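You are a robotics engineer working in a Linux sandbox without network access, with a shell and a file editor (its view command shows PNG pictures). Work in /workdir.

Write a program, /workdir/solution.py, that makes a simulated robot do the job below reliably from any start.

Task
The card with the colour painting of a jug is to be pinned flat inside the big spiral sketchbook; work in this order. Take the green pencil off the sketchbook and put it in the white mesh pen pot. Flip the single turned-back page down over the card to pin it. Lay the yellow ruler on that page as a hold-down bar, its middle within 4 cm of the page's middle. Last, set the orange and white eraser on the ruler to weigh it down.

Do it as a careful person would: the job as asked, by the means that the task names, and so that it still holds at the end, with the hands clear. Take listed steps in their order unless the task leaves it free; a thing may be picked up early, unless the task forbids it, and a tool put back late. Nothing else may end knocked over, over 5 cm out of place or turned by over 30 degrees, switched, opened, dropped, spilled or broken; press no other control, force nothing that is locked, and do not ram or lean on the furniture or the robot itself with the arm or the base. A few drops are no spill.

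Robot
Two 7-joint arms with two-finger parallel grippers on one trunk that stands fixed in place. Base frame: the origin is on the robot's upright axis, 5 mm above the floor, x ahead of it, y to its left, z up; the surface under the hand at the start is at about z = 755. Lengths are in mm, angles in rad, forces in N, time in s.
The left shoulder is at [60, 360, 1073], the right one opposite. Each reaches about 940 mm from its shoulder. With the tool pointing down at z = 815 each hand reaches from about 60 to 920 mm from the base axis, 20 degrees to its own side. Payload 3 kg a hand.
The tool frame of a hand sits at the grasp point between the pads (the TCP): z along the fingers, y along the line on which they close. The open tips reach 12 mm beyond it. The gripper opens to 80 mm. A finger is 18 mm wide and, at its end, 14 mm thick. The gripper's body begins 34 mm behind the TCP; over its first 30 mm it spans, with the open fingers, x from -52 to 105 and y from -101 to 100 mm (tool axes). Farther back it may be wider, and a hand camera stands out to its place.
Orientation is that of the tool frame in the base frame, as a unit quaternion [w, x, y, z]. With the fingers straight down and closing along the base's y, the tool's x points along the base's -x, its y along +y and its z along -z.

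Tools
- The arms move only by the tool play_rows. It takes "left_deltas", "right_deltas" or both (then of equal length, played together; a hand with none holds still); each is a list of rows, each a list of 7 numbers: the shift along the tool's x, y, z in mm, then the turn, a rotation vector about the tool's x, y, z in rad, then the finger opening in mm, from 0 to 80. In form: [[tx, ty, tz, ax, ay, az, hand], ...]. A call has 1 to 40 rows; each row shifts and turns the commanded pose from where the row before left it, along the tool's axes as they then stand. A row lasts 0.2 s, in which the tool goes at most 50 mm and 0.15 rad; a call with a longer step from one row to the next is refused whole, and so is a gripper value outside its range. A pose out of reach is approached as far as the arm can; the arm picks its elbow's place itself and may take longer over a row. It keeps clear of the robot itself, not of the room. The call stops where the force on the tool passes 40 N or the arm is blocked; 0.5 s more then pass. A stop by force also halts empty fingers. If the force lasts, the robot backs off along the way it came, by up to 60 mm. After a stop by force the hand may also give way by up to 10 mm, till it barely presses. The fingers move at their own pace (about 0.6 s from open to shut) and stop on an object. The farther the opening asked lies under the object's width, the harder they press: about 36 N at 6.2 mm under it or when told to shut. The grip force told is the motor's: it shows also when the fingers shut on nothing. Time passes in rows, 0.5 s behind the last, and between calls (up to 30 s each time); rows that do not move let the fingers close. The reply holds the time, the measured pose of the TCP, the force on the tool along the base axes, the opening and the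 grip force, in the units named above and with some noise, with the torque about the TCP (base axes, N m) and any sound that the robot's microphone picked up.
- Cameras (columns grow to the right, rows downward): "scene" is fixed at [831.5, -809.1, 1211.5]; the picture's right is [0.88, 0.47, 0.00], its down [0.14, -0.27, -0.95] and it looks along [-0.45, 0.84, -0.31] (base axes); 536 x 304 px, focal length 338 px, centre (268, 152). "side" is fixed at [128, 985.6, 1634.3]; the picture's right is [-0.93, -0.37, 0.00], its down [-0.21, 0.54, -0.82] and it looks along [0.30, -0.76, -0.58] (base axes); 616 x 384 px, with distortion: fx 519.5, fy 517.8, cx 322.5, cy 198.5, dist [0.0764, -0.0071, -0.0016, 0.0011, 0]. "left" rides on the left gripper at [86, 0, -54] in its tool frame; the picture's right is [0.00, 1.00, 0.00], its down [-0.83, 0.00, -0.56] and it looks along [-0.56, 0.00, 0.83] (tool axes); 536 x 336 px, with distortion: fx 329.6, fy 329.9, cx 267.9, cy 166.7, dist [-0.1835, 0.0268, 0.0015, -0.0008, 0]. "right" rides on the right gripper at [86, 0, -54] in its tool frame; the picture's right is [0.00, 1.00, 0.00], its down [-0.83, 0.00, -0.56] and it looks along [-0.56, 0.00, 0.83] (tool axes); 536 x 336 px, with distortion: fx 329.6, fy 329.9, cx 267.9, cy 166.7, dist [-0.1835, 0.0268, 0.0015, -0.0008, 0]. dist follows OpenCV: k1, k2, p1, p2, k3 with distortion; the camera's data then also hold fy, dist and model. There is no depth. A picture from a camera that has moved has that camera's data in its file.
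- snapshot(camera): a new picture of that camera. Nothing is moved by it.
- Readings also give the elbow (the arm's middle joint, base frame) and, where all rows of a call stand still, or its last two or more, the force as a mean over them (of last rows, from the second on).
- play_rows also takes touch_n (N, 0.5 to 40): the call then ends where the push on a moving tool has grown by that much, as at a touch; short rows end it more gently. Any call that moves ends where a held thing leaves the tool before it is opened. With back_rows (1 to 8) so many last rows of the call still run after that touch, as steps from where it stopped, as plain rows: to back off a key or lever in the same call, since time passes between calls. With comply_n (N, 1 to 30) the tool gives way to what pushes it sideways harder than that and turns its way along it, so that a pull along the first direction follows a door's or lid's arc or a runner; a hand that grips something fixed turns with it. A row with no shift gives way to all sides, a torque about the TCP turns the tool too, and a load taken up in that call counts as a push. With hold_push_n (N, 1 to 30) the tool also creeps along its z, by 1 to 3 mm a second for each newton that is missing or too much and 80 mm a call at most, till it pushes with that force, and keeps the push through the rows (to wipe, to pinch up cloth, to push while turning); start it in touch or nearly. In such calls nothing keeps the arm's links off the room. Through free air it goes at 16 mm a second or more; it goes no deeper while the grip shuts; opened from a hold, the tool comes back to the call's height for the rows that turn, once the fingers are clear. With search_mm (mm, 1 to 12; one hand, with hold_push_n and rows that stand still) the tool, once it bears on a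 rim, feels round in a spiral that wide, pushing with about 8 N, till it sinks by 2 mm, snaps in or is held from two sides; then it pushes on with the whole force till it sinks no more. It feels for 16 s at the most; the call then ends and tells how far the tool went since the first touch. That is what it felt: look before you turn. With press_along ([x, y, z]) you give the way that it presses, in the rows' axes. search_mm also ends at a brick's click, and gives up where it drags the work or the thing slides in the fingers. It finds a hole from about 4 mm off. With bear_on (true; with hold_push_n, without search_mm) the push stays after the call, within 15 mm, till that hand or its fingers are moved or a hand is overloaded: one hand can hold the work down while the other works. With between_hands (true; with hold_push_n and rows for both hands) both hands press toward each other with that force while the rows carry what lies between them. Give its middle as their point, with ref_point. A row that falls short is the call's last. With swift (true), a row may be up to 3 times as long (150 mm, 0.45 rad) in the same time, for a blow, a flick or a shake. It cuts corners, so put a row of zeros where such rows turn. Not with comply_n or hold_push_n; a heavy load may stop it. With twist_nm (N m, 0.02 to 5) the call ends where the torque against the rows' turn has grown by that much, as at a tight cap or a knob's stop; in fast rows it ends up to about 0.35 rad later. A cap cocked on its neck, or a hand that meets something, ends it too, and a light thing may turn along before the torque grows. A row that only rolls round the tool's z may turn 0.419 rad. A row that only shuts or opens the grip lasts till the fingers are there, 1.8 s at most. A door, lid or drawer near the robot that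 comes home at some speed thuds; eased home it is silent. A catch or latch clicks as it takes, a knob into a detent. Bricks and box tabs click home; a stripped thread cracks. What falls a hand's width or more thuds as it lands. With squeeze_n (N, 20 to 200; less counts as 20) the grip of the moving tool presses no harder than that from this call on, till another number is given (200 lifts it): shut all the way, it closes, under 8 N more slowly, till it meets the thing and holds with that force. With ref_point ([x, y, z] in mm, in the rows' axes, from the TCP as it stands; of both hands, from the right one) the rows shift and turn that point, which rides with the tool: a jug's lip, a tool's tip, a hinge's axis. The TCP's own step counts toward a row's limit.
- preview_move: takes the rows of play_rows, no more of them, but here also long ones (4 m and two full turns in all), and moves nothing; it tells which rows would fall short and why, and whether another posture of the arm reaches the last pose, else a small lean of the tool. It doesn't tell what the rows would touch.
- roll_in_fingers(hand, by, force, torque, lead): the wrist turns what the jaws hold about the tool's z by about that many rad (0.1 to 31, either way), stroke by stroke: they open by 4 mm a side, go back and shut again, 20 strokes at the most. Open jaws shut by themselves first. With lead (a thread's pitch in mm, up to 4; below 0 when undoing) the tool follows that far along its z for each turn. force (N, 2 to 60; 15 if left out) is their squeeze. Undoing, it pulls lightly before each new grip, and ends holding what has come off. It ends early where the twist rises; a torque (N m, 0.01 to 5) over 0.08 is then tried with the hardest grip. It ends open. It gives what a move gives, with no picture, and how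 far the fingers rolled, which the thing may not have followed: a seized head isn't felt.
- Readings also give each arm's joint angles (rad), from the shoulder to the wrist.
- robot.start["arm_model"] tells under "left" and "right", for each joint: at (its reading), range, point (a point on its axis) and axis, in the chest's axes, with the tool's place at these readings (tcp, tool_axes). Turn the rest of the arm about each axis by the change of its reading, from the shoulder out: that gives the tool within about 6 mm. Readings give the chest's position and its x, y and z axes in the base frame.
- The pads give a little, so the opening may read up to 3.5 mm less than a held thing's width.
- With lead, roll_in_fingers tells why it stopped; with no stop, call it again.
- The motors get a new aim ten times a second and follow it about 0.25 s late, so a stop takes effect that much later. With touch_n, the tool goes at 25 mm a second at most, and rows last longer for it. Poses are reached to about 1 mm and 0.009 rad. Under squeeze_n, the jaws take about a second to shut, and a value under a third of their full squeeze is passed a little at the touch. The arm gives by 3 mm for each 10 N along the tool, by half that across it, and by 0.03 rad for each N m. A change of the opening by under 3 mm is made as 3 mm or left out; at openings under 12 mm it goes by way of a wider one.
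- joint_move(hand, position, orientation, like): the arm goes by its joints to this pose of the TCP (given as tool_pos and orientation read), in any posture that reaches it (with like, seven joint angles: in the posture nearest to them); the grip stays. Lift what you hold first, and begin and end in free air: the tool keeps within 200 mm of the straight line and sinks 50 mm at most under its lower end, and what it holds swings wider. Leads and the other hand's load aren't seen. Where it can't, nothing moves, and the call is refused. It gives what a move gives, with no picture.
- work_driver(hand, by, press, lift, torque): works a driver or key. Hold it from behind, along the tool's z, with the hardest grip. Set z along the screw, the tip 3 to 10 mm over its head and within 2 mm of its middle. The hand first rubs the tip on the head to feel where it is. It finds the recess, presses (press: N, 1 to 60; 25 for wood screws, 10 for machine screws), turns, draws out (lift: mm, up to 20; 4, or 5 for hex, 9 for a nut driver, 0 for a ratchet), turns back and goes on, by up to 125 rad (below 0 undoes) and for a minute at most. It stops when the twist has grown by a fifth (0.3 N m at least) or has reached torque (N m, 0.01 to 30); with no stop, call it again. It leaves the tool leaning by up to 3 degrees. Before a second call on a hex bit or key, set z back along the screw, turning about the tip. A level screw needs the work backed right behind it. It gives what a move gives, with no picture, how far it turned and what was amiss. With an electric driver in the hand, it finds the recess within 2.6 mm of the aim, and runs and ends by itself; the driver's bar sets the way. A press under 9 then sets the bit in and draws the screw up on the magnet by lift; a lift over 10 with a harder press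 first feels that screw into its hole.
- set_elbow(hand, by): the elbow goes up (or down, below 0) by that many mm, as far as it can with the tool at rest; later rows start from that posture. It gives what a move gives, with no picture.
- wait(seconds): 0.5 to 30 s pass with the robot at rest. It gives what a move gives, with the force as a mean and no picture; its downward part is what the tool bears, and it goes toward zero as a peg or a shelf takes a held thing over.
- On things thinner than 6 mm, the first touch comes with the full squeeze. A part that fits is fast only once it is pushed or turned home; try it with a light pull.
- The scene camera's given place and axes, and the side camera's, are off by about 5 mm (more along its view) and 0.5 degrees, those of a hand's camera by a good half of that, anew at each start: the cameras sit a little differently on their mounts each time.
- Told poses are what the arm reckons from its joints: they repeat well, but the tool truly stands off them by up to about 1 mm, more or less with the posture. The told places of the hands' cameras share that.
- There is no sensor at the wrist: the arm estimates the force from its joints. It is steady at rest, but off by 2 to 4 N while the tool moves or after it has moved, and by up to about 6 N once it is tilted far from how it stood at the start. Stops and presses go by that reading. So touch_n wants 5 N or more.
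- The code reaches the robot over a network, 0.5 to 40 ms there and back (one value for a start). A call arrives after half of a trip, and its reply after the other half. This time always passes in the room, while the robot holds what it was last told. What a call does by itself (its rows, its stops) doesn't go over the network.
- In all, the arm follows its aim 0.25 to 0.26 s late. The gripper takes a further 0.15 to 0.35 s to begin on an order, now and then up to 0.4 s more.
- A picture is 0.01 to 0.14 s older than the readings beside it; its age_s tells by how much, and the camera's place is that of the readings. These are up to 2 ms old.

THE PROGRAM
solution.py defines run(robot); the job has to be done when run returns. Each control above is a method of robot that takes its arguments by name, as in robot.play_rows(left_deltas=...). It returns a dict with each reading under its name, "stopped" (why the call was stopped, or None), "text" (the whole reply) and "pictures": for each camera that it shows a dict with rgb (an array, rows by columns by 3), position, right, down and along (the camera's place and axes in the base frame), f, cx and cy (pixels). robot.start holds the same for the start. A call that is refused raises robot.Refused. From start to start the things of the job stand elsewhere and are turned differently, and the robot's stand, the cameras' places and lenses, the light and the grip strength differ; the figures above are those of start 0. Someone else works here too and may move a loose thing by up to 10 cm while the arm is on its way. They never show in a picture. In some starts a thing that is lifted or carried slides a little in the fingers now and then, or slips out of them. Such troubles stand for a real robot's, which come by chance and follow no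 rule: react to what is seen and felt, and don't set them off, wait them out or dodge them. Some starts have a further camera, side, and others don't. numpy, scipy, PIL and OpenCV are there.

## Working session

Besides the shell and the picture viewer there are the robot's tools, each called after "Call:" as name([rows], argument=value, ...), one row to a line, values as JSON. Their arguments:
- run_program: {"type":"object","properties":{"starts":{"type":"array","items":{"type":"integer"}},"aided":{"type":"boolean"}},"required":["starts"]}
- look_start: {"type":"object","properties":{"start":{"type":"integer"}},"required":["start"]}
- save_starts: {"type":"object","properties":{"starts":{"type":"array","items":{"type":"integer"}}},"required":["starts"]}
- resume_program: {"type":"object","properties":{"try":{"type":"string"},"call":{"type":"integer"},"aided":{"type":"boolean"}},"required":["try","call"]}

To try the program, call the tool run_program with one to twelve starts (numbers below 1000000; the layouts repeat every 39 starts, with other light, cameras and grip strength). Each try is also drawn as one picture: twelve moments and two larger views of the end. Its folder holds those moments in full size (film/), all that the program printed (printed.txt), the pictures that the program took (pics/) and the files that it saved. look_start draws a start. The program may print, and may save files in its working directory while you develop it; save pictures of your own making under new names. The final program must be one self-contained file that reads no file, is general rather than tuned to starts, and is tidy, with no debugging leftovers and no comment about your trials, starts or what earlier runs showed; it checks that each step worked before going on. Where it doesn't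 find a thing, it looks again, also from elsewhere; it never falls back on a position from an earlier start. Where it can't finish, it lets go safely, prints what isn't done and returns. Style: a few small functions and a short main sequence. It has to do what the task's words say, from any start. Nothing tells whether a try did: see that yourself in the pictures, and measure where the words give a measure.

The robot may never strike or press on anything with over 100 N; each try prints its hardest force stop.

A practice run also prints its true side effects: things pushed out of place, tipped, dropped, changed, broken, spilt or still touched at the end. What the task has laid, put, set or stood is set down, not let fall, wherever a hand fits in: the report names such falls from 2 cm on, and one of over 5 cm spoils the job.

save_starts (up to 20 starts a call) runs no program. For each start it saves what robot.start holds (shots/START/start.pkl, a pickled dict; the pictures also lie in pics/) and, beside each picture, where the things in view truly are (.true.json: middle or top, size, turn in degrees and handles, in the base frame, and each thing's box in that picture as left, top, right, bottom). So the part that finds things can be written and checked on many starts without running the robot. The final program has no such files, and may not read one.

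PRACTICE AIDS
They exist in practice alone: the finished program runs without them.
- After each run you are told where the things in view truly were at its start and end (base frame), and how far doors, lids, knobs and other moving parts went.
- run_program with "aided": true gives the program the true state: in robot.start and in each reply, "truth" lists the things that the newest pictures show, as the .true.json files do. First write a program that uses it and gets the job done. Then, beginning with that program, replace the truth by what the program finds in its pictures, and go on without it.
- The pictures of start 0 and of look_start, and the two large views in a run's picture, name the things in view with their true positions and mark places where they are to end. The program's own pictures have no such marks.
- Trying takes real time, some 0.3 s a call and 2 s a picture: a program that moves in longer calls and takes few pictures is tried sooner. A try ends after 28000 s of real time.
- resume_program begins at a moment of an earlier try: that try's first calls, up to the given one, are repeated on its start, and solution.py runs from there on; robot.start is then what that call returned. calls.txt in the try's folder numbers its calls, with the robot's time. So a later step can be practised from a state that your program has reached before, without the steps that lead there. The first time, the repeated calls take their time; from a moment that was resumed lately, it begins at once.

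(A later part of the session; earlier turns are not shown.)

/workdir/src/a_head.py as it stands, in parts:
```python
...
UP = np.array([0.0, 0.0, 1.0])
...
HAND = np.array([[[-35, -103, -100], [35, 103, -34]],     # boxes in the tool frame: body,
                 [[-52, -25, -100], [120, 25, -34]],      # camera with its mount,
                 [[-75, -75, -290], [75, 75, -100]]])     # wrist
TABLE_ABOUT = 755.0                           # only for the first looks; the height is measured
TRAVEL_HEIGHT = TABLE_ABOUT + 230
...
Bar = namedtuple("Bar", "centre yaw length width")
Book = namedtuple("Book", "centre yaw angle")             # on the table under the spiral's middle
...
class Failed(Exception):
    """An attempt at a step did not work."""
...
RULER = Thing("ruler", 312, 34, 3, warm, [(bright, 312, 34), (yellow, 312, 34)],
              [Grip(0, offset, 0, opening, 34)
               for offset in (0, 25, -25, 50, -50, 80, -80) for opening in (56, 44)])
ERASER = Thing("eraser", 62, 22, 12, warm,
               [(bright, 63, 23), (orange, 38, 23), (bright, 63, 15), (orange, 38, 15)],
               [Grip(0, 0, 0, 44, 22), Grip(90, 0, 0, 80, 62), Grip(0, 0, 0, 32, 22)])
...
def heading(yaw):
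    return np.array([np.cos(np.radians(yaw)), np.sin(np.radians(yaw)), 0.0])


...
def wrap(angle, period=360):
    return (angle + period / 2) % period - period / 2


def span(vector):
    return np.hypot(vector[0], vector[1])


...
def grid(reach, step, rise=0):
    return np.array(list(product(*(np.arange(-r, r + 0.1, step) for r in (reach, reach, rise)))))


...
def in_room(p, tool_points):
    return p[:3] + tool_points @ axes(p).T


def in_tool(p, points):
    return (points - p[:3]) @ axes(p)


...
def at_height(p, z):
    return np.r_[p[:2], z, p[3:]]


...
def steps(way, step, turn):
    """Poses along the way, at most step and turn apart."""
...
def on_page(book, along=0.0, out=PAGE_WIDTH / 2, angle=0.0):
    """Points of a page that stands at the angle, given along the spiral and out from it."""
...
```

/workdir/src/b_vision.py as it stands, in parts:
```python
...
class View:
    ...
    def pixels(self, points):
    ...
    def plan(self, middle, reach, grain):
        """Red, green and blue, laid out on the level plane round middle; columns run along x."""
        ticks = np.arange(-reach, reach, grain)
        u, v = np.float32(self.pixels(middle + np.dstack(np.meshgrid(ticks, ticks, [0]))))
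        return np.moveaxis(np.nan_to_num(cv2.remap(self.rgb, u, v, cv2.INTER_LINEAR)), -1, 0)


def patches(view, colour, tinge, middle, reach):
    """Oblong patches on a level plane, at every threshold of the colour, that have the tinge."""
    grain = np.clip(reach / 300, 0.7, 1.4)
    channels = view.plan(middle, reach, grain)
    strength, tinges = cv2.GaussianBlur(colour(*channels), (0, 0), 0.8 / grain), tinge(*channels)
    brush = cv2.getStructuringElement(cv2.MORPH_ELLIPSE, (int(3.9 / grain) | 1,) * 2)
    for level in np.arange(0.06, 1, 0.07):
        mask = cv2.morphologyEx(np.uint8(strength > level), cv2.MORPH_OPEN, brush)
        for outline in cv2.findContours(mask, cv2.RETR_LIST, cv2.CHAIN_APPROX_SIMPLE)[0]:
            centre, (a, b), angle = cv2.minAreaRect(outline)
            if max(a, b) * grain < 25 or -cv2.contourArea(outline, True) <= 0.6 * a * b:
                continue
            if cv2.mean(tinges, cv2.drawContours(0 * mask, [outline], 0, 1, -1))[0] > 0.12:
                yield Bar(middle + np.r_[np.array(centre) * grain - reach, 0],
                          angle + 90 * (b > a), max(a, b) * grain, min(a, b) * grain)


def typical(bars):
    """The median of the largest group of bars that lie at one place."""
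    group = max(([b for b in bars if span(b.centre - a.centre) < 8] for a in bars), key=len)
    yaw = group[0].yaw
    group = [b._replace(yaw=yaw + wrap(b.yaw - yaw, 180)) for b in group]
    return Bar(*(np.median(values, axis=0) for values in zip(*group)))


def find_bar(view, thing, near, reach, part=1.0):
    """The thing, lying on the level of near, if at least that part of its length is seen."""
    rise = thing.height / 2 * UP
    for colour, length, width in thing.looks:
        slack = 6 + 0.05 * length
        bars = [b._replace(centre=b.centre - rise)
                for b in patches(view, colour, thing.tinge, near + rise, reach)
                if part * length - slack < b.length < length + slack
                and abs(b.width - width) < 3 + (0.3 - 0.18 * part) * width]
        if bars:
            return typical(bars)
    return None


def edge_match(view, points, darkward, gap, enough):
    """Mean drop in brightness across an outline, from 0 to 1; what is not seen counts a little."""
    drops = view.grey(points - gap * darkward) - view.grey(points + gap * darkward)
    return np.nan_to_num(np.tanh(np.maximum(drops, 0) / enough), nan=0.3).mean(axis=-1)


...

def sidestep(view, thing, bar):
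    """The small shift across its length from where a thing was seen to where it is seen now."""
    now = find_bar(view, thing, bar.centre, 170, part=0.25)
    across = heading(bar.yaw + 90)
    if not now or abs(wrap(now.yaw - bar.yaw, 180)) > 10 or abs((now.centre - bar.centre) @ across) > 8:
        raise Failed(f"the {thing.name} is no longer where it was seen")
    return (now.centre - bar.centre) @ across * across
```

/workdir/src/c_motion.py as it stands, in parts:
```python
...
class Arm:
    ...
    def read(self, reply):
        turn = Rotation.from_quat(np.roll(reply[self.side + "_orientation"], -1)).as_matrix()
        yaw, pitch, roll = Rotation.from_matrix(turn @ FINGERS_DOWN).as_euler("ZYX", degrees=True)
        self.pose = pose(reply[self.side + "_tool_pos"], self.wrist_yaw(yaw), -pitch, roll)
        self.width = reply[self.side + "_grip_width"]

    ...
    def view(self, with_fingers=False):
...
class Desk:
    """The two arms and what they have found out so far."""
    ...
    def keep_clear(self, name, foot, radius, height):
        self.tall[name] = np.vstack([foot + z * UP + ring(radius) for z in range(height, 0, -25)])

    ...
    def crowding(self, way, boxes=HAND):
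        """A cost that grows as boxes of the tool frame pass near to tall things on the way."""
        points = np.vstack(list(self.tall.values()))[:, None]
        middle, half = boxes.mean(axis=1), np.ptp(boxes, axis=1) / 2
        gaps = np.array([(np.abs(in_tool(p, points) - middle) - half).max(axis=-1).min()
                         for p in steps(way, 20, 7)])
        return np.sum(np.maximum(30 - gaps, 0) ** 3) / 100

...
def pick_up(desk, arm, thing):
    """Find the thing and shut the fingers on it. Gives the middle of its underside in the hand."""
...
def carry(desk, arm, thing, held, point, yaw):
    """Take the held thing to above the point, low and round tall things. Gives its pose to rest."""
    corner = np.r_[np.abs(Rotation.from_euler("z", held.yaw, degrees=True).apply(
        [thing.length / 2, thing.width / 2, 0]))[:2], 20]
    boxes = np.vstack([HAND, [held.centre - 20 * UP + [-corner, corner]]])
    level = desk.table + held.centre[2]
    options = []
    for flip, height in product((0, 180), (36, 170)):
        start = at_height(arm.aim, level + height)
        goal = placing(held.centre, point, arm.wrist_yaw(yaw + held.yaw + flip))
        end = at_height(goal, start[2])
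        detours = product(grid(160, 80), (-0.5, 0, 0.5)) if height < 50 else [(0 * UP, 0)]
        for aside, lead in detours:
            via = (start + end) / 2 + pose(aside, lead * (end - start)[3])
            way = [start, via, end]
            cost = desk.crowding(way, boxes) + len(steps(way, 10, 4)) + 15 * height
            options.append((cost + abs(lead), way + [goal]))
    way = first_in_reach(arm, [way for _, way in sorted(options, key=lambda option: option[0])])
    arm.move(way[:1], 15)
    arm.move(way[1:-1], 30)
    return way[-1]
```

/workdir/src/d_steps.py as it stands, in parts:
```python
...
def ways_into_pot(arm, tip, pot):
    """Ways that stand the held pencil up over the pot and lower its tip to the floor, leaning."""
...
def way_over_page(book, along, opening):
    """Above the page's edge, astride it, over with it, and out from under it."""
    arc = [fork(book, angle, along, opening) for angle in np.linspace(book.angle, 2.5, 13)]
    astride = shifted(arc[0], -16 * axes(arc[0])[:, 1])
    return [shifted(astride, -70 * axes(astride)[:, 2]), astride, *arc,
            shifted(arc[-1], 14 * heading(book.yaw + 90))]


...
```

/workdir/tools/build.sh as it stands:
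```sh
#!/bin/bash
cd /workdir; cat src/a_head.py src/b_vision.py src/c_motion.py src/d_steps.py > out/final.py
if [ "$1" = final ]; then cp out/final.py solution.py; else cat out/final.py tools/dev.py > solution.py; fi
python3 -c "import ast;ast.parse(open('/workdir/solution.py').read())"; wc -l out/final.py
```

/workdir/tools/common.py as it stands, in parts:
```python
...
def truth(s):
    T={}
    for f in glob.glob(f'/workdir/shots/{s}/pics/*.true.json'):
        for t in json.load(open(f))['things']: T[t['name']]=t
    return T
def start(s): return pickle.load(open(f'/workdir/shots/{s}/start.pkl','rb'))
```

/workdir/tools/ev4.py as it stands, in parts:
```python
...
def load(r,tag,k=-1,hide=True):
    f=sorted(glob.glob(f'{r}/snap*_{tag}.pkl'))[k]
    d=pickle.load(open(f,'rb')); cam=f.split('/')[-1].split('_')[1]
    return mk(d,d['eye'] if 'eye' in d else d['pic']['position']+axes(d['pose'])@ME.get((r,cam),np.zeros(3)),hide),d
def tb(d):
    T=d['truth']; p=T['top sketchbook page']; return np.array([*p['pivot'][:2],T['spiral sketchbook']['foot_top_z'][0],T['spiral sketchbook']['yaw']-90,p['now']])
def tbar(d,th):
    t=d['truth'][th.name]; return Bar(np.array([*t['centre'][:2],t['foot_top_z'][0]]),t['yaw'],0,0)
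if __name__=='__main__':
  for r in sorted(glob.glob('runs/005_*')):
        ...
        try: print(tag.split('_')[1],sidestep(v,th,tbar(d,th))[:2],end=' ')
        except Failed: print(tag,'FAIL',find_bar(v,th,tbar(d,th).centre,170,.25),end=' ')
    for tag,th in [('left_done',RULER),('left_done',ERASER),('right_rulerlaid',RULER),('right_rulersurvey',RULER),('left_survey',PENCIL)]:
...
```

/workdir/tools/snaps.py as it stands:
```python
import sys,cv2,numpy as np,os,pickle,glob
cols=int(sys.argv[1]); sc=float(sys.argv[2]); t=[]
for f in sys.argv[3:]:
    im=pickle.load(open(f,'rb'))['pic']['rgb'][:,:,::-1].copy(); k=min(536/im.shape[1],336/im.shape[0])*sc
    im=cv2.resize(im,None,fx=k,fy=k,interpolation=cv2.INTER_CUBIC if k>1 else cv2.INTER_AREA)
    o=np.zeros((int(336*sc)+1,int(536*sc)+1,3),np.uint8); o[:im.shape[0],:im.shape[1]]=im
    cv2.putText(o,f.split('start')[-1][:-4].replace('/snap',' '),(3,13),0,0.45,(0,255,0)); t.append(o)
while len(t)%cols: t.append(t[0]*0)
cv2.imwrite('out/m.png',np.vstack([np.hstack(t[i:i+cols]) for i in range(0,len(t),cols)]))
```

```bash
cd /workdir && python3 - <<'E'
s=open('src/b_vision.py').read()
a=s.index('def patches('); b=s.index('def edge_match(')
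s=s[:a]+'''def patches(view, colour, tinge, middle, reach):
    """Oblong patches with the tinge on a level plane, at every threshold of the colour.

    Gives each as a bar, and whether all of its outline is in sight.
    """
    grain = np.clip(reach / 300, 0.7, 1.4)
    channels = view.plan(middle, reach, grain)
    strength, tinges = cv2.GaussianBlur(colour(*channels), (0, 0), 0.8 / grain), tinge(*channels)
    brush = cv2.getStructuringElement(cv2.MORPH_ELLIPSE, (int(3.9 / grain) | 1,) * 2)
    unseen = cv2.dilate(np.uint8(channels[0] < 0), brush, iterations=2)
    for level in np.arange(0.06, 1, 0.07):
        mask = cv2.morphologyEx(np.uint8(strength > level), cv2.MORPH_OPEN, brush)
        for outline in cv2.findContours(mask, cv2.RETR_LIST, cv2.CHAIN_APPROX_SIMPLE)[0]:
            centre, (a, b), angle = cv2.minAreaRect(outline)
            if max(a, b) * grain < 25 or -cv2.contourArea(outline, True) <= 0.6 * a * b:
                continue
            inside = cv2.drawContours(0 * mask, [outline], 0, 1, -1)
            if cv2.mean(tinges, inside)[0] > 0.12:
                yield (Bar(middle + np.r_[np.array(centre) * grain - reach, 0], angle + 90 * (b > a),
                           max(a, b) * grain, min(a, b) * grain), not (inside & unseen).any())


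def typical(bars):
    """The median of the largest group of bars that lie at one place."""
    group = max(([b for b in bars if span(b.centre - a.centre) < 8] for a in bars), key=len)
    yaw = group[0].yaw
    group = [b._replace(yaw=yaw + wrap(b.yaw - yaw, 180)) for b in group]
    return Bar(*(np.median(values, axis=0) for values in zip(*group)))


def find_bar(view, thing, near, reach):
    """The thing, seen whole and lying on the level of near, by the middle of its underside."""
    rise = thing.height / 2 * UP
    for colour, length, width in thing.looks:
        bars = [bar._replace(centre=bar.centre - rise)
                for bar, whole in patches(view, colour, thing.tinge, near + rise, reach)
                if whole and abs(bar.length - length) < 6 + 0.05 * length
                and abs(bar.width - width) < 3 + 0.12 * width]
        if bars:
            return typical(bars)
    return None


def sidestep(view, thing, before):
    """The small shift across its length from where a thing was seen to where a part of it is now."""
    across, middle = heading(before.yaw + 90), before.centre + thing.height / 2 * UP
    for colour, length, width in thing.looks:
        shifts = [(bar.centre - middle) @ across
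                  for bar, _ in patches(view, colour, thing.tinge, middle, thing.length / 2 + 15)
                  if bar.length > length / 6 and abs(bar.width - width) < 3 + 0.25 * width
                  and abs(wrap(bar.yaw - before.yaw, 180)) < 10
                  and abs((bar.centre - middle) @ across) < 8]
        if shifts:
            return np.median(shifts) * across
    raise Failed(f"the {thing.name} is no longer where it was seen")


'''+s[b:s.index('def sidestep(view, thing, bar)')]
s=s.replace('''        """Red, green and blue, laid out on the level plane round middle; columns run along x."""''','''        """Red, green and blue on the level plane round middle, columns along x; unseen is -1."""''')
s=s.replace('''        return np.moveaxis(np.nan_to_num(cv2.remap(self.rgb, u, v, cv2.INTER_LINEAR)), -1, 0)''','''        flat = cv2.remap(self.rgb, u, v, cv2.INTER_LINEAR, borderValue=(np.nan,) * 3)
        return np.moveaxis(np.nan_to_num(flat, nan=-1), -1, 0)''')
open('src/b_vision.py','w').write(s)
s=open('tools/ev4.py').read()
s=s.replace("find_bar(v,th,tbar(d,th).centre,170,.25),","")
open('tools/ev4.py','w').write(s)
E
tools/build.sh; python3 tools/ev4.py | grep -v ^start
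cat > tools/ev5.py <<'E'
exec(open('/workdir/tools/ev4.py').read().split("if __name__")[0])
sys.path.insert(0,'/workdir/tools'); from common import truth,start
class Rob:
    def __init__(s,n): s.start=start(n)
def mingap(desk,way,boxes=HAND):
    points = np.vstack(list(desk.tall.values()))[:, None]
    middle, half = boxes.mean(axis=1), np.ptp(boxes, axis=1) / 2
    return min((np.abs(in_tool(p, points) - middle) - half).max(axis=-1).min() for p in steps(way, 10, 4))
def mkdesk(n):
    T=truth(n); d={'truth':T}; desk=Desk(Rob(n)); b=tb(d); desk.book=Book(b[:3],*b[3:]); desk.table=b[2]
    pot=at_height(np.array(T['pen pot']['centre']),b[2]); desk.keep_clear('pot',pot,40,98)
    cup=at_height(on_page(desk.book,104,-164),b[2]); desk.cup=cup
    h=ways_into_pot(desk.left,np.array([128,0,56.]),pot)[0][1][3]; desk.keep_clear('pencil',pot+98*UP+52*heading(h),18,46)
    for a in desk.arms:
        a.log=[]
        def play(way,step=40,a=a,**k): a.aim=a.pose=way[-1]; a.log+=list(way)
        a.play=play; a.reaches=lambda w:True; a.view=lambda:None; a.grip=lambda w:None
        a.touch_down=lambda g,gap=0,a=a:a.play([g])
    desk.locate=lambda arm,th:tbar(d,th)
    return desk,d
sidestep=lambda *a:np.zeros(3)
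if __name__=='__main__':
  for n in range(39):
    try: desk,d=mkdesk(n)
    except KeyError as e: print(n,'no',e); continue
    al=(-110, -135, -60, 0, 60, 110, 135); W=[way_over_page(desk.book,a,44) for a in al]; o=sorted(range(7),key=lambda i:desk.crowding(W[i]))
    print(n,'page',[(al[i],round(mingap(desk,W[i]))) for i in o[:2]],end=' ')
    desk.keep_clear('cup',desk.cup,35,75)
    for arm,th in((desk.right,RULER),(desk.left,ERASER)):
        if th.name not in d['truth']: continue
        held=pick_up(desk,arm,th); G=arm.aim; arm.log=[G]; t=time.time(); goal=carry(desk,arm,th,held,on_page(desk.book),desk.book.yaw)
        c=np.array([th.length/2,th.width/2,20]) if held.yaw==0 else np.array([th.width/2,th.length/2,20])
        print('|',th.name[0],'off',round(held.centre[0]),'op',arm.opening,'yaw',round(G[3]),round(goal[3]),'gap',round(mingap(desk,[G])),round(mingap(desk,arm.log+[goal],np.vstack([HAND,[held.centre-20*UP+[-c,c]]]))),'h',round(arm.log[1][2]-G[2]),'len',round(sum(span(a-b) for a,b in zip(arm.log,arm.log[1:]))/span(goal-G),1),end=' ')
    print('%.1fs'%(time.time()-t))
E
python3 tools/ev5.py
```

```text
748 out/final.py
   pencillow [-1.1 -0.1] rulerlow [-0.2 -0.3] eraserlow [ 0.2 -0. ] eraserover [-0.1  0.9] done r [-4.8 -2.2] done e [-3.4 -0.7] rulerlaid r [-0.2 -0.3] rulersurvey r [ 0.1 -0.6] survey p [-3.1  1.4] 
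   pencillow [-0.4  0. ] rulerlow [-0.  -0.6] eraserlow [-0.1 -0.2] eraserover [0.1 1.9] done r [-2.1  0.4] done e [-0.6  0.8] rulerlaid r [ 2.4 -0.7] rulersurvey r [ 1.5 -1.7] survey p [-1.8  4. ] 
   pencillow [0.6 0.1] rulerlow [ 0.8 -1.6] eraserlow [-0.4  0.1] eraserover [ 0.1 -0.5] done r [1.8 0.2] done e [2.5 0.3] rulerlaid r [-2.  -4.5] rulersurvey r [-2.5 -6.9] survey p [2.3 4. ] 
   pencillow [-0.2 -0. ] rulerlow [-2.1  0.1] eraserlow [ 0.6 -0.8] eraserover [-0.3  0. ] done r None done e [ 8.6 -5.3] rulerlaid r None rulersurvey r [-1.2 -3.4] survey p [0.7 2. ] 
   pencillow [-0.1 -0. ] rulerlow [-0.5 -1. ] eraserlow [0. 0.] eraserover [ 0.  -1.1] done r [-3.2 -0.7] done e [-1.3 -0.4] rulerlaid r [-2.7 -2.9] rulersurvey r None survey p [-4.2  2.7] 
   pencillow [0.5 0. ] rulerlow [-2.3 -0.5] eraserlow [ 0. -0.] eraserover [-0.   2.4] done r None done e [-0.7  0.7] rulerlaid r None rulersurvey r [-2.7 -0.8] survey p [-1.9  4.7] 
   pencillow [-0.2  0. ] rulerlow [-0. -0.] eraserlow [-0.  0.] eraserover [ 0.  -1.7] done r [-0.  -1.3] done e [ 0.7 -0.9] rulerlaid r [ 1.3 -1.2] rulersurvey r [ 1.7 -1.1] survey p [-1.3  3.7] 
   pencillow [-0.5  0. ] rulerlow [-1.9 -2.2] eraserlow [ 0.3 -0.2] eraserover [-0.  -0.2] done r [0.7 0.1] done e [12.  -0.7] rulerlaid r [-5.4 -5.7] rulersurvey r [-7.2 -3.9] survey p [2.5 4. ] 
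0 page [(-110, 99), (-135, 99)] | r off 0 op 56 yaw 84 -5 gap 67 67 h 36 len 1.0 | e off 0 op 44 yaw -40 -5 gap 91 91 h 36 len 1.0 0.5s
1 page [(-110, 60), (-135, 41)] | r off 0 op 56 yaw -35 6 gap 97 30 h 36 len 1.0 | e off 0 op 44 yaw -102 6 gap 21 21 h 36 len 1.0 0.5s
2 page [(-110, 97), (-135, 95)] | r off 0 op 56 yaw -32 -5 gap 106 30 h 36 len 1.0 | e off 0 op 44 yaw -27 -5 gap 172 124 h 36 len 1.0 0.5s
3 page [(-110, 124), (-135, 130)] | r off 0 op 56 yaw 50 3 gap 190 29 h 36 len 1.0 | e off 0 op 44 yaw -57 3 gap 68 27 h 36 len 1.0 0.5s
4 page [(-110, 172), (-135, 147)] | r off 0 op 56 yaw 133 1 gap 153 43 h 36 len 1.0 | e off 0 op 44 yaw 36 1 gap 163 141 h 36 len 1.0 0.6s
5 page [(-110, 95), (-135, 71)] | r off 0 op 56 yaw -41 -1 gap 40 29 h 36 len 1.1 | e off 0 op 44 yaw -130 -1 gap 210 75 h 36 len 1.0 0.5s
6 page [(-110, 128), (-135, 103)] | r off 0 op 56 yaw 91 6 gap 124 68 h 36 len 1.0 | e off 0 op 44 yaw 44 6 gap 69 69 h 36 len 1.0 0.6s
7 page [(-110, 68), (-135, 47)] | r off 0 op 56 yaw 133 6 gap 110 35 h 36 len 1.0 | e off 0 op 44 yaw 39 6 gap 14 14 h 36 len 1.0 0.5s
8 page [(-110, 43), (-135, 43)] | r off 0 op 56 yaw -10 4 gap 91 18 h 36 len 1.1 | e off 0 op 44 yaw -11 4 gap 55 33 h 36 len 1.0 0.5s
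9 page [(-110, 77), (-135, 77)] | r off 0 op 56 yaw -3 177 gap 80 45 h 36 len 1.1 | e off 0 op 80 yaw -56 87 gap 14 14 h 36 len 1.1 0.5s
10 page [(-110, 77), (-135, 77)] | r off 0 op 56 yaw 24 -6 gap 80 29 h 36 len 1.0 | e off 0 op 44 yaw 27 -6 gap 69 69 h 36 len 1.0 0.6s
11 page [(-110, 96), (-135, 81)] | r off 0 op 56 yaw 102 6 gap 47 39 h 36 len 1.1 | e off 0 op 44 yaw -88 6 gap 72 72 h 36 len 1.0 0.4s
12 page [(-110, 136), (-135, 118)] | r off 0 op 56 yaw 25 -1 gap 107 28 h 36 len 1.0 | e off 0 op 44 yaw -117 -181 gap 117 117 h 36 len 1.0 0.5s
13 page [(-110, 86), (-135, 86)] | r off 0 op 56 yaw -1 -2 gap 37 23 h 36 len 1.0 | e off 0 op 44 yaw -209 -182 gap 14 14 h 36 len 1.1 0.6s
14 page [(-135, 34), (-110, 26)] | r off 0 op 56 yaw 88 1 gap 136 43 h 36 len 1.0 | e off 0 op 44 yaw -100 1 gap 14 -4 h 36 len 1.4 0.5s
15 page [(-110, 87), (-135, 75)] | r off 0 op 56 yaw 65 4 gap 83 28 h 36 len 1.0 | e off 0 op 44 yaw -118 4 gap 59 55 h 36 len 1.0 0.6s
16 page [(-110, 149), (-135, 148)] | r off 0 op 56 yaw 10 -6 gap 124 39 h 36 len 1.1 | e off 0 op 44 yaw -60 -6 gap 137 121 h 36 len 1.0 0.5s
17 page [(-110, 60), (-135, 85)] | r off 0 op 56 yaw 4 176 gap 129 26 h 36 len 1.0 | e off 0 op 44 yaw -116 -4 gap 23 23 h 36 len 1.1 0.5s
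18 page [(-110, 66), (-135, 68)] | r off 0 op 56 yaw 117 -4 gap 32 30 h 36 len 1.0 | e off 0 op 44 yaw -25 -184 gap -16 -16 h 36 len 1.3 0.6s
19 page [(-135, 41), (-110, 16)] | r off 0 op 56 yaw 25 6 gap 93 21 h 36 len 1.0 | e off 0 op 44 yaw -105 6 gap 73 7 h 36 len 1.3 0.6s
20 page [(-110, 77), (-135, 77)] | r off 0 op 56 yaw 86 1 gap 79 42 h 36 len 1.0 | e off 0 op 80 yaw -56 -89 gap 14 14 h 36 len 1.3 0.6s
21 page [(-110, 164), (-135, 141)] | r off 0 op 56 yaw 39 5 gap 156 27 h 36 len 1.0 | e off 0 op 44 yaw -118 5 gap 207 114 h 36 len 1.0 0.5s
22 page [(-110, 33), (-135, 54)] | r off 0 op 56 yaw 81 -1 gap 175 32 h 36 len 1.0 | e off 0 op 44 yaw -43 -1 gap -4 -4 h 36 len 1.4 0.5s
23 page [(60, 52), (110, 82)] | r off 0 op 56 yaw 64 -5 gap 110 38 h 36 len 1.0 | e off 0 op 44 yaw -180 -185 gap 48 28 h 36 len 1.0 0.6s
24 page [(-110, 75), (-135, 55)] | r off 0 op 56 yaw -7 2 gap 99 35 h 36 len 1.0 | e off 0 op 44 yaw -30 2 gap 114 97 h 36 len 1.0 0.6s
25 page [(-110, 127), (-135, 124)] | r off 0 op 56 yaw 88 -3 gap 62 38 h 36 len 1.0 | e off 0 op 44 yaw 21 -3 gap 224 141 h 36 len 1.0 0.6s
26 page [(-110, 75), (-135, 74)] | r off 0 op 56 yaw -27 2 gap 84 21 h 36 len 1.1 | e off 0 op 44 yaw -79 2 gap 34 34 h 36 len 1.0 0.5s
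27 page [(-135, 12), (135, 2)] | r off 0 op 56 yaw 98 -6 gap 105 52 h 36 len 1.0 | e off 0 op 44 yaw -120 -6 gap 70 6 h 36 len 1.2 0.6s
28 page [(-110, 99), (-135, 99)] | r off 0 op 56 yaw 34 -3 gap 73 34 h 36 len 1.0 | e off 0 op 44 yaw -13 -3 gap 24 24 h 36 len 1.0 0.6s
29 page [(-110, 75), (-135, 75)] | r off 0 op 56 yaw 103 -5 gap 57 57 h 36 len 1.0 | e off 0 op 44 yaw 10 -5 gap 125 125 h 36 len 1.0 0.5s
30 page [(-110, 101), (-135, 82)] | r off 0 op 56 yaw -25 -1 gap 78 35 h 36 len 1.1 | e off 0 op 44 yaw -39 -1 gap 138 138 h 36 len 1.0 0.4s
31 page [(-110, 90), (-135, 95)] | r off 0 op 56 yaw 59 4 gap 142 39 h 36 len 1.0 | e off 0 op 80 yaw -54 -86 gap 18 18 h 36 len 1.2 0.5s
32 page [(-110, 78), (-135, 82)] | r off 0 op 56 yaw 35 1 gap 167 42 h 36 len 1.0 | e off 0 op 44 yaw -108 -179 gap 51 51 h 36 len 1.0 0.4s
33 page [(-110, 60), (-135, 60)] | r off 0 op 56 yaw 81 -1 gap 67 27 h 36 len 1.0 | e off 0 op 80 yaw -101 -91 gap 71 71 h 36 len 1.0 0.5s
34 page [(-110, 137), (-135, 112)] | r off 0 op 56 yaw 109 4 gap 66 27 h 36 len 1.1 | e off 0 op 44 yaw -21 4 gap 102 102 h 36 len 1.0 0.5s
35 page [(-110, 84), (-135, 63)] | r off 0 op 56 yaw 67 2 gap 83 40 h 36 len 1.0 | e off 0 op 44 yaw 23 2 gap 44 44 h 36 len 1.0 0.6s
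36 page [(-110, 76), (-135, 76)] | r off 0 op 56 yaw 87 3 gap 48 34 h 36 len 1.1 | e off 0 op 44 yaw -30 3 gap 10 10 h 36 len 1.3 0.5s
37 page [(110, 40), (135, 56)] | r off 0 op 56 yaw 101 1 gap 109 36 h 36 len 1.0 | e off 0 op 44 yaw -121 -179 gap 44 44 h 36 len 1.3 0.6s
38 page [(-110, 62), (-135, 62)] | r off 0 op 56 yaw 54 -7 gap 94 34 h 36 len 1.0 | e off 0 op 44 yaw -71 -7 gap 109 109 h 36 len 1.0 0.5s
```

```bash
cd /workdir && rm -f out/m.png; cat > tools/d4.py <<'E'
exec(open('/workdir/tools/ev4.py').read().split("if __name__")[0])
def boxes(im,v,P,B,sc):
    for lo,hi in B:
        c=np.array(list(product(*zip(lo,hi))),float); u,w=v.pixels(in_room(P,c))
        for i in range(8):
            for j in (1,2,4):
                if not i&j: cv2.line(im,(int((u[i]+.5)*sc),int((w[i]+.5)*sc)),(int((u[i+j]+.5)*sc),int((w[i+j]+.5)*sc)),(0,0,255),1)
t=[]
for r in ['runs/005_start1','runs/005_start20','runs/005_start26']:
    v,d=load(r,'right_overpot'); P=load(r,'left_overpot')[1]['pose']; sc=3
    im=cv2.resize(d['pic']['rgb'][:,:,::-1],None,fx=sc,fy=sc,interpolation=cv2.INTER_CUBIC); boxes(im,v,P,HAND,sc); u,w=v.pixels(in_room(P,np.array([10,0,-90])))
    t.append(cv2.getRectSubPix(im,(600,600),(float(u*sc),float(w*sc)))[::-1,::-1])
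cv2.imwrite('out/m.png',np.hstack(t))
E
python3 tools/d4.py
```

```text
(no output)
```

View /workdir/out/m.png

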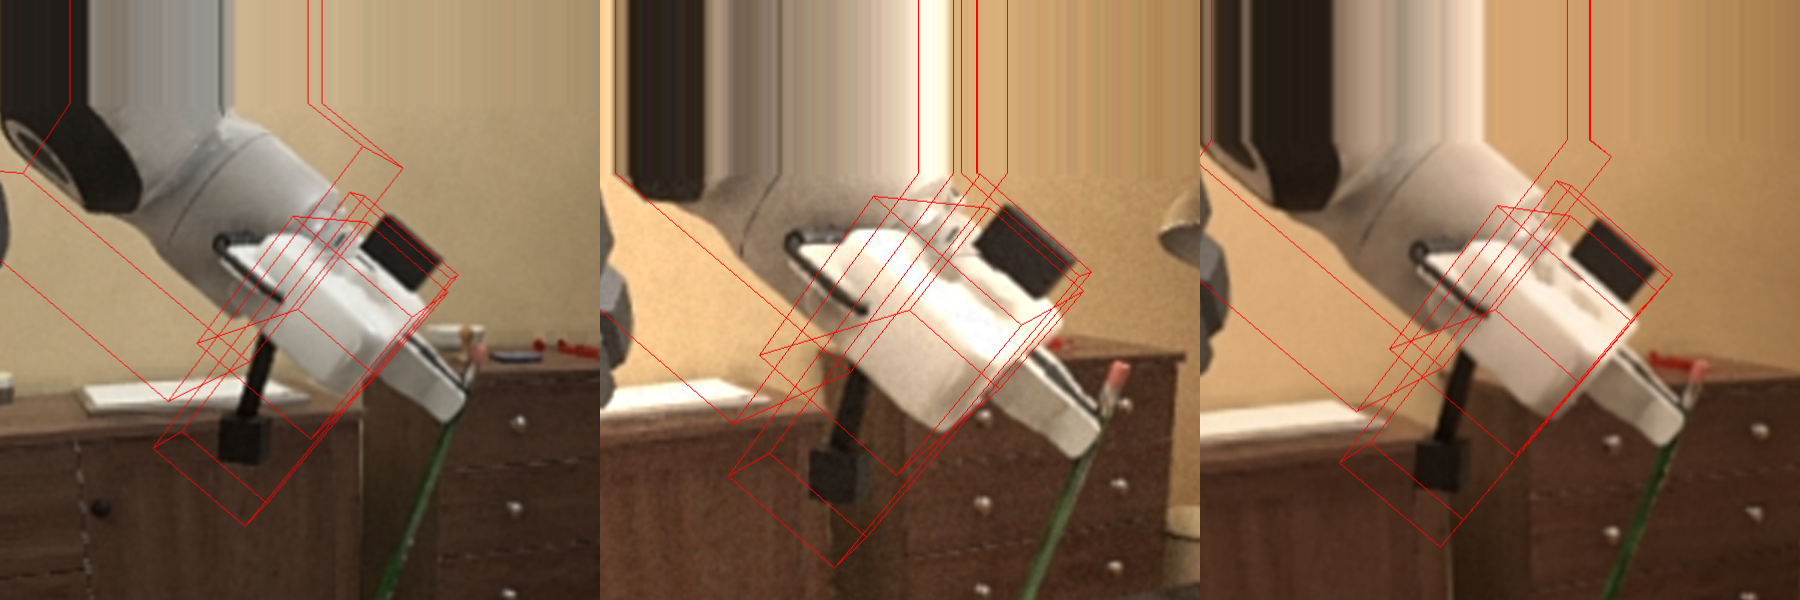

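```bash
cd /workdir && python3 - <<'E'
s=open('src/a_head.py').read()
a=s.index('HAND = '); b=s.index('TABLE_ABOUT =')
s=s[:a]+'''HAND = np.array([[[-33, -103, -150], [33, 103, -34]],     # boxes in the tool frame: body,
                 [[-52, -22, -100], [110, 22, -34]],      # camera with its mount,
                 [[-48, -48, -290], [48, 48, -100]]])     # wrist
'''+s[b:]
open('src/a_head.py','w').write(s)
s=open('src/c_motion.py').read()
s=s.replace("grid(160, 80)","grid(210, 70)")
open('src/c_motion.py','w').write(s)
E
tools/build.sh; python3 tools/ev5.py | awk '$1==1||$1==7||$1==8||$1==9||$1==13||$1==14||$1==18||$1==19||$1==20||$1==22||$1==27||$1==31||$1==36||$1==37'
```

```text
748 out/final.py
1 page [(-110, 64), (-135, 46)] | r off 0 op 56 yaw -35 6 gap 99 42 h 36 len 1.1 | e off 0 op 44 yaw -102 6 gap 31 31 h 36 len 1.0 1.1s
7 page [(-110, 71), (-135, 57)] | r off 0 op 56 yaw 133 6 gap 137 34 h 36 len 1.0 | e off 0 op 44 yaw 39 6 gap 29 29 h 36 len 1.0 1.2s
8 page [(-135, 33), (60, 60)] | r off 0 op 56 yaw -10 4 gap 114 18 h 36 len 1.1 | e off 0 op 44 yaw -11 4 gap 65 42 h 36 len 1.0 1.1s
9 page [(-110, 87), (-135, 87)] | r off 0 op 56 yaw -3 177 gap 90 38 h 36 len 1.0 | e off 0 op 80 yaw -56 -93 gap 25 25 h 36 len 1.1 1.0s
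13 page [(-110, 96), (-135, 96)] | r off 0 op 56 yaw -1 -2 gap 42 23 h 36 len 1.0 | e off 0 op 44 yaw -209 -182 gap 37 37 h 36 len 1.0 1.2s
14 page [(-110, 33), (-135, 57)] | r off 0 op 56 yaw 88 1 gap 159 37 h 36 len 1.0 | e off 0 op 44 yaw -100 -179 gap 15 5 h 36 len 1.6 1.1s
18 page [(-110, 57), (-135, 64)] | r off 0 op 56 yaw 117 -4 gap 34 30 h 36 len 1.0 | e off 0 op 44 yaw -205 -184 gap 11 11 h 36 len 1.4 1.2s
19 page [(-110, 42), (-135, 64)] | r off 0 op 56 yaw 25 6 gap 116 21 h 36 len 1.0 | e off 0 op 44 yaw -105 6 gap 96 28 h 36 len 1.5 1.1s
20 page [(-110, 104), (-135, 82)] | r off 0 op 56 yaw 86 1 gap 106 38 h 36 len 1.0 | e off 0 op 80 yaw -56 91 gap 20 20 h 36 len 1.4 1.1s
22 page [(-110, 60), (-135, 81)] | r off 0 op 56 yaw 81 -1 gap 175 29 h 36 len 1.0 | e off 0 op 44 yaw -223 -181 gap 23 23 h 36 len 1.1 1.1s
27 page [(-135, 39), (-110, 18)] | r off 0 op 56 yaw 98 -6 gap 107 44 h 36 len 1.0 | e off 0 op 44 yaw -120 -6 gap 93 24 h 36 len 1.4 1.1s
31 page [(-110, 113), (-135, 104)] | r off 0 op 56 yaw 59 4 gap 142 37 h 36 len 1.0 | e off 0 op 80 yaw -54 94 gap 44 44 h 36 len 1.1 1.0s
36 page [(-110, 66), (-135, 70)] | r off 0 op 56 yaw 87 3 gap 75 39 h 36 len 1.1 | e off 0 op 44 yaw -30 -177 gap 36 34 h 36 len 1.1 1.1s
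37 page [(60, 39), (110, 46)] | r off 0 op 56 yaw 101 1 gap 136 34 h 36 len 1.0 | e off 0 op 44 yaw -121 -179 gap 67 32 h 36 len 1.1 1.1s
```

Call:
run_program(starts=[0])

```text
start 0: the program ran to its end; ended at 359 s after 253 calls; force stops 0; side effects: none; picture: runs/007_start0/film.png
truly, at the start (base frame, mm): pencil middle [455.0, 60.0, 772.0], turned 85.0 degrees; pen pot middle [748.0, 224.0, 804.0], turned 3.0 degrees; top sketchbook page middle [516.0, -175.0, 817.0], turned to 151.7 degrees (shut 0.0, open 178.0); ruler middle [341.0, -243.0, 757.0], turned 84.0 degrees; spiral sketchbook middle [534.0, 38.0, 765.0], turned 85.0 degrees; eraser middle [409.0, 278.0, 761.0], turned -40.0 degrees; rinse cup middle [616.0, -244.0, 793.0], turned 85.0 degrees; used olive paint pan middle [732.0, -228.0, 770.0], turned -95.0 degrees; used sepia paint pan middle [731.0, -247.0, 770.0], turned -95.0 degrees; used umber paint pan middle [734.0, -210.0, 770.0], turned -95.0 degrees; used slate paint pan middle [729.0, -265.0, 770.0], turned -95.0 degrees; used sap green paint pan middle [736.0, -191.0, 770.0], turned -95.0 degrees; used black paint pan middle [728.0, -284.0, 770.0], turned -95.0 degrees; used sienna paint pan middle [737.0, -173.0, 770.0], turned -95.0 degrees; used turquoise paint pan middle [753.0, -230.0, 770.0], turned -95.0 degrees; used mint green paint pan middle [752.0, -248.0, 770.0], turned -95.0 degrees
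truly, at the end (base frame, mm): pencil middle [754.0, 210.0, 830.0], turned 122.0 degrees; pen pot middle [748.0, 224.0, 804.0], turned 3.0 degrees; top sketchbook page middle [534.0, 44.0, 769.0], turned to 0.4 degrees (shut 0.0, open 178.0); ruler middle [535.0, 43.0, 770.0], turned -4.0 degrees; spiral sketchbook middle [534.0, 38.0, 765.0], turned 85.0 degrees; eraser middle [534.0, 38.0, 778.0], turned -4.0 degrees; black drawing pen middle [488.0, -786.0, 761.0], turned 85.0 degrees
truly, parts that move: top sketchbook page turns from 0 (shut) to 178 (open) degrees: 151.7 at the start, 0.4 to 151.7 on the way, 0.4 at the end; water mister trigger turns from 0 (shut) to 20 (open) degrees: -0 at the start, -0 to -0 on the way, -0 at the end
```

```bash
cd /workdir && cat > tools/log.sh <<'E'
#!/bin/bash
# compact log: snaps, troubles, failures
for r in "$@"; do echo "== $r"; grep -v '^$' /workdir/runs/$r/printed.txt | grep -E '^   snap|  ! |^[a-zA-Z]' | sed -E 's/ F \[.*el [0-9]+//; s/^   snap//; s/ +/ /g; s/out of reach, approached as far as the arm can/OOR/' | cut -c1-230 | awk '/^[0-9]+_/{sub(/_(left|right)_/,":");printf "%s ",$0; n=1; next}{if(n)print ""; n=0; print}'; done
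E
chmod +x tools/log.sh; tools/log.sh 007_start0; grep -E 'fit_outline|mount_error|sidestep' runs/007_start0/printed.txt | sed -E 's/np.float64//g; s/array//g; s/ +/ /g; s/(\.[0-9]{2})[0-9]+/\1/g' | cut -c1-90 | paste - - | head -30
```

```text
== 007_start0
00:survey.sketchbook 01:survey.sketchbook 02:survey.sketchbook 03:survey 04:survey 05:survey.sketchbook 06:pot_pencil.pot 07:pot_pencil.pot 08:pot_pencil.pot 09:pot_pencil.pot 10:pot_pencil.pick_up.pencil 11:pot_pencil.pick_up.pencil 12:pot_pencil.pick_up 13:pot_pencil.pot_is_at 14:pot_pencil.pot_is_at 15:pencil_in_pot.pot 16:pencil_in_pot 17:turn_page.sketchbook 
 ! heard thud turn_page 126.9
18:page_down.sketchbook 19:page_down 20:lay_ruler.cup 21:lay_ruler.cup 22:lay_ruler.pick_up.ruler 23:lay_ruler.pick_up.ruler 24:lay_ruler.pick_up 25:ruler_on_page.sketchbook 26:ruler_on_page.ruler 27:ruler_on_page.ruler 28:ruler_on_page.ruler 29:lay_ruler.cup 30:lay_ruler.pick_up.ruler 31:lay_ruler.pick_up 32:ruler_on_page.sketchbook 33:ruler_on_page.ruler 34:set_eraser.ruler 35:set_eraser.pot 36:set_eraser.pick_up.eraser 37:set_eraser.pick_up.eraser 38:set_eraser.pick_up 39:set_eraser 40:eraser_on_ruler.eraser 
193 t280.9 l eraser_on_ruler.eraser aim [ 599.3 -218.6 998.6 0. -20. 0. ] err [-17.9 55.5 -0.2 0.3 -0. 0.2] ! left hand OOR: row 6 (row 6: the arm is stretched; short by 20.0 mm and 0.0 rad)
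41:eraser_on_ruler.eraser 42:eraser_on_ruler.eraser 43:eraser_on_ruler.eraser 44:eraser_on_ruler.eraser 45:eraser_on_ruler.eraser 46:eraser_on_ruler.eraser 47:eraser_on_ruler.eraser 
214 t305.3 l eraser_on_ruler.eraser aim [ 601.7 -222.3 998.6 0. -20. 0. ] err [-20.6 58.1 0.1 0.1 0.2 0. ] ! left hand OOR: row 6 (row 6: the arm is stretched; short by 22.0 mm and 0.0 rad)
48:eraser_on_ruler.eraser 49:eraser_on_ruler.eraser 50:eraser_on_ruler.eraser 
223 t317.0 l eraser_on_ruler.eraser aim [ 611.3 -233.6 998.6 0. -20. 0. ] err [-29.1 70.2 -3.2 0.3 0.2 0.2] ! left hand OOR: row 6 (row 6: the arm is stretched; short by 7.0 mm and 0.0 rad)
51:eraser_on_ruler.eraser 
226 t319.5 l eraser_on_ruler.eraser aim [ 656.3 0. 1179.9 0. -20. 0. ] err [ -43.9 -91.6 -106.4 0.1 0.1 0. ] ! left hand OOR: row 4 (row 4: the arm is stretched; short by 37.0 mm and 0.0 rad)
52:eraser_on_ruler.eraser 53:eraser_on_ruler.eraser 
232 t326.7 l eraser_on_ruler.eraser aim [ 595.9 -214.7 998.6 0. -20. 0. ] err [-17. 47.5 -2.4 0.1 0.2 0. ] ! left hand OOR: row 6 (row 6: the arm is stretched; short by 13.0 mm and 0.0 rad)
54:eraser_on_ruler.eraser 55:eraser_on_ruler.eraser 
238 t339.9 l eraser_on_ruler.eraser aim [ 406.3 -250. 1179.9 0. -20. 0. ] err [-0.7 7.5 -0.4 -0.4 -0. -0.2] ! left hand OOR: row 23 (row 23: the arm is stretched; short by 8.0 mm and 0.0 rad)
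56:eraser_on_ruler.eraser 57:eraser_on_ruler.eraser 
244 t347.3 l eraser_on_ruler.eraser aim [ 594.8 -213.8 998.6 0. -20. 0. ] err [-16.1 48.2 -2.6 0. -0.4 0. ] ! left hand OOR: row 6 (row 6: the arm is stretched; short by 11.0 mm and 0.0 rad)
58:eraser_on_ruler.eraser 59:eraser_on_ruler.eraser 60:eraser_on_ruler.ruler 
Done.
 fit_outline [] -> (([526.7, -74.7, 756.4, -5. , 151.9]), np.float32(0.68)) 0.8s	 fit_outline [] -> (([526.7, -73.9, 756.2, -5. , 0. ]), np.float32(0.49)) 0.2s
 fit_outline [] -> (([524.4, -73.5, 757. , -4.8, 151.7]), np.float32(0.85)) 0.8s	 fit_outline [] -> (([524.5, -72.4, 755.7, -4.9, 0. ]), np.float32(0.80)) 0.2s
 fit_outline [] -> (([525.2, -73.5, 756.8, -4.9, 151.5]), np.float32(0.82)) 0.8s	 fit_outline [] -> (([525.3, -72.1, 755.2, -5. , 0. ]), np.float32(0.72)) 0.2s
 fit_outline [] -> (([ 451.7, -171.1, 1039.6]), np.float32(0.99)) 0.0s	 find_mount_error [] -> [0.7 1.1 3.3] 0.0s
 fit_outline [] -> (([ 449.5, -172.8, 1043.3]), np.float32(0.99)) 0.0s	 find_mount_error [] -> [-2. 3. 5.7] 0.0s
 fit_outline [] -> (([525.1, -73.9, 752. , -4.8, 151. ]), np.float32(0.84)) 0.7s	 fit_outline [] -> (([525.3, -72.7, 750.8, -4.8, 0. ]), np.float32(0.76)) 0.2s
 fit_outline [] -> (([746.5, 222.4, 752. ]), np.float32(0.50)) 0.3s	 fit_outline [] -> (([ 752.2, -180.7, 752. ]), np.float32(0.40)) 0.3s
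 fit_outline [] -> (([748.1, 222.9, 752. ]), np.float32(0.89)) 0.3s	 fit_outline [] -> (([748.1, 223.7, 752. ]), np.float32(0.81)) 0.1s
 sidestep [] -> [-0.2 0. 0. ] 0.0s	 fit_outline [] -> (([748.2, 222.3, 754.9]), np.float32(0.67)) 0.1s
 fit_outline [] -> (([748.2, 222.2, 754.9]), np.float32(0.68)) 0.0s	 fit_outline [] -> (([746.8, 223.8, 754.9]), np.float32(0.81)) 0.1s
 fit_outline [] -> (([523.4, -72.5, 753.2, -4.9, 151.5]), np.float32(0.84)) 0.7s	 fit_outline [] -> (([523.6, -71. , 752. , -5. , 0. ]), np.float32(0.77)) 0.2s
 fit_outline [] -> (([523.3, -71.7, 754.4, -4.9, 153.3]), np.float32(0.51)) 0.6s	 fit_outline [] -> (([523.2, -71.8, 754.5, -5. , 0. ]), np.float32(0.96)) 0.2s
 fit_outline [] -> (([ 613.5, -244.4, 754.9]), np.float32(0.82)) 0.2s	 fit_outline [] -> (([ 614.8, -244.1, 754.9]), np.float32(0.84)) 0.1s
 sidestep [] -> [-5.7 0.6 0. ] 0.0s	 fit_outline [] -> (([543. , 157.4, 762.8, -4.9, 180.8]), np.float32(0.58)) 0.8s
 fit_outline [] -> (([523. , -72. , 754.9, -5. , 0. ]), np.float32(0.93)) 0.2s	 fit_outline [] -> (([ 614.6, -244.2, 754.9]), np.float32(0.83)) 0.2s
 sidestep [] -> [ 0.2 1.8 -0. ] 0.0s	 fit_outline [] -> (([542.9, 158.4, 762.6, -5. , 180.4]), np.float32(0.60)) 0.7s
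 fit_outline [] -> (([522.7, -71.3, 755.6, -5. , 0. ]), np.float32(0.96)) 0.2s	 fit_outline [] -> (([746.8, 223.7, 754.9]), np.float32(0.82)) 0.1s
 sidestep [] -> [ 0.2 0.3 -0. ] 0.0s	 sidestep [] -> [-0.2 -2.5 0. ] 0.0s
```

View /workdir/runs/007_start0/film.png

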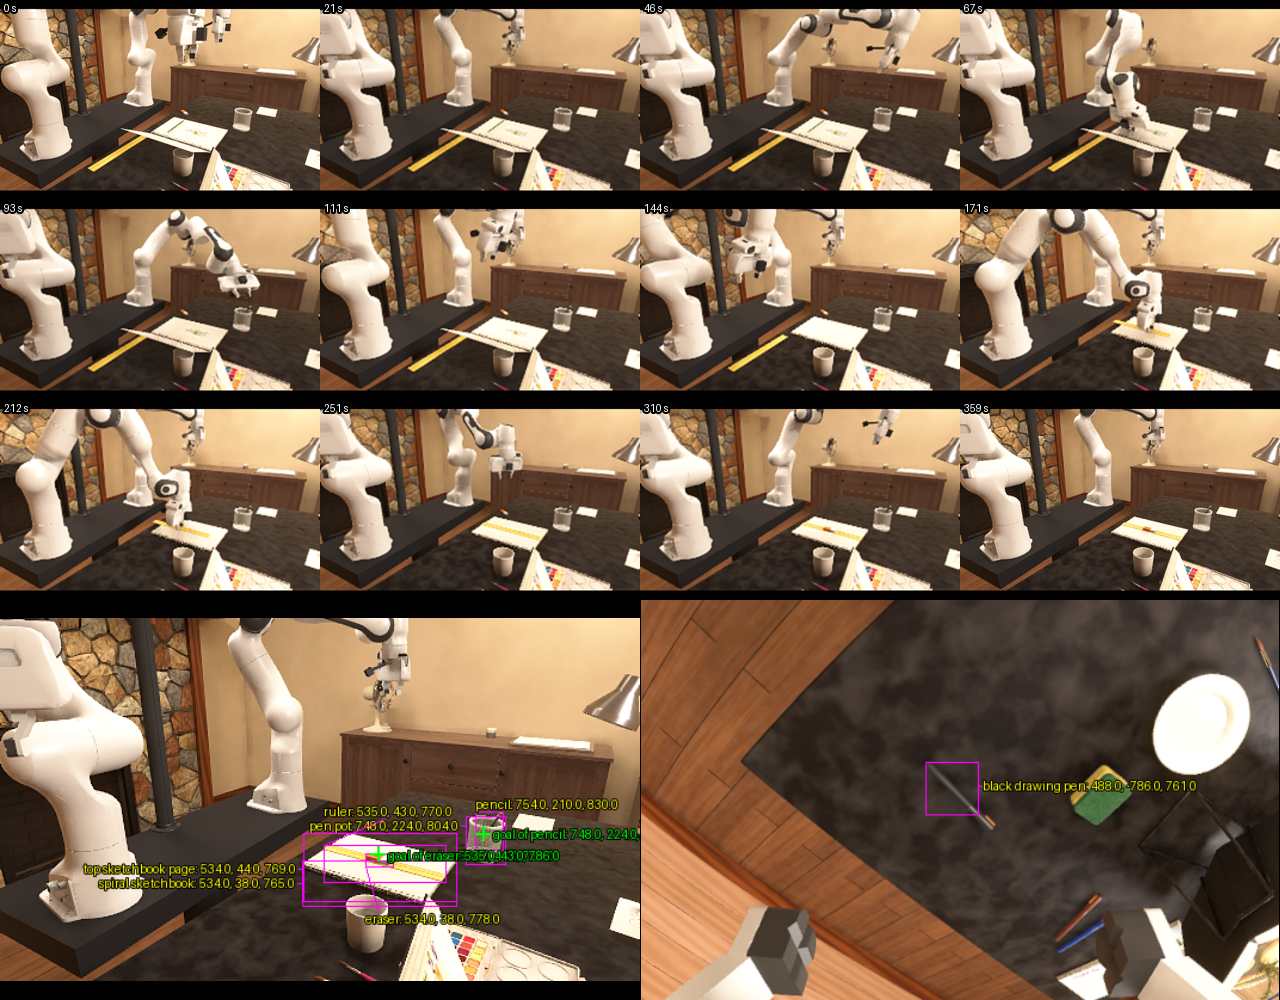

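```bash
cd /workdir && rm -f out/m.png; R=runs/007_start0; python3 tools/snaps.py 3 1 $R/snap{02,06,23,24,25,39,40,41,59}_*.pkl; grep -A1 -E 'snap(22|23|26|27|28|34|37|40|41|59|60)_' $R/printed.txt | grep -v '^--' | sed -E 's/np.float64//g; s/array//g; s/ +/ /g; s/(\.[0-9]{1})[0-9]+/\1/g' | paste - - | cut -c1-200
```

```text
 snap22_right_lay_ruler.pick_up.ruler	 find_bar [ 470. -360. 754.9] -> Bar(centre=([ 341.1, -242.8, 754.9]), yaw=(83.7), length=(311.3), width=(34.5)) 0.1s
 snap23_right_lay_ruler.pick_up.ruler	 find_bar [ 341.1 -242.8 754.9] -> Bar(centre=([ 340. , -242.9, 754.9]), yaw=(83.7), length=(311.6), width=(35.4)) 0.0s
 snap26_right_ruler_on_page.ruler	 find_bar [533.2 42.8 767.9] -> None 0.1s
 snap27_right_ruler_on_page.ruler	 find_bar [ 470. -360. 754.9] -> Bar(centre=([483.4, 54.9, 754.9]), yaw=(175.2), length=(317.3), width=(33.0)) 0.1s
 snap28_right_ruler_on_page.ruler	 find_bar [483.4 54.9 767.9] -> Bar(centre=([477.3, 45.2, 767.9]), yaw=(174.8), length=(310.5), width=(34.0)) 0.1s
 snap34_left_set_eraser.ruler	 find_bar [533.2 41.6 767.9] -> Bar(centre=([535. , 40.9, 767.9]), yaw=(175.5), length=(311.1), width=(33.6)) 0.1s
 snap37_left_set_eraser.pick_up.eraser	 find_bar [409.7 276.9 754.9] -> Bar(centre=([409.7, 277.6, 754.9]), yaw=(140.1), length=(62.2), width=(23.0)) 0.0s
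 snap40_left_eraser_on_ruler.eraser	 find_bar [535. 40.9 767.9] -> Bar(centre=([ 614.5, -218.6, 767.9]), yaw=(180.0), length=(61.2), width=(24.9)) 0.0s
 snap41_left_eraser_on_ruler.eraser	 find_bar [ 614.5 -218.6 754.9] -> Bar(centre=([522.9, 42.5, 754.9]), yaw=(180.0), length=(41.7), width=(19.9)) 0.1s
 snap59_left_eraser_on_ruler.eraser	 find_bar [535. 40.9 767.9] -> Bar(centre=([533.4, 36.5, 767.9]), yaw=(175.9), length=(62.3), width=(22.0)) 0.0s
 snap60_left_eraser_on_ruler.ruler	 find_bar [535. 40.9 767.9] -> Bar(centre=([534.9, 41.3, 767.9]), yaw=(175.7), length=(310.8), width=(34.0)) 0.1s
```

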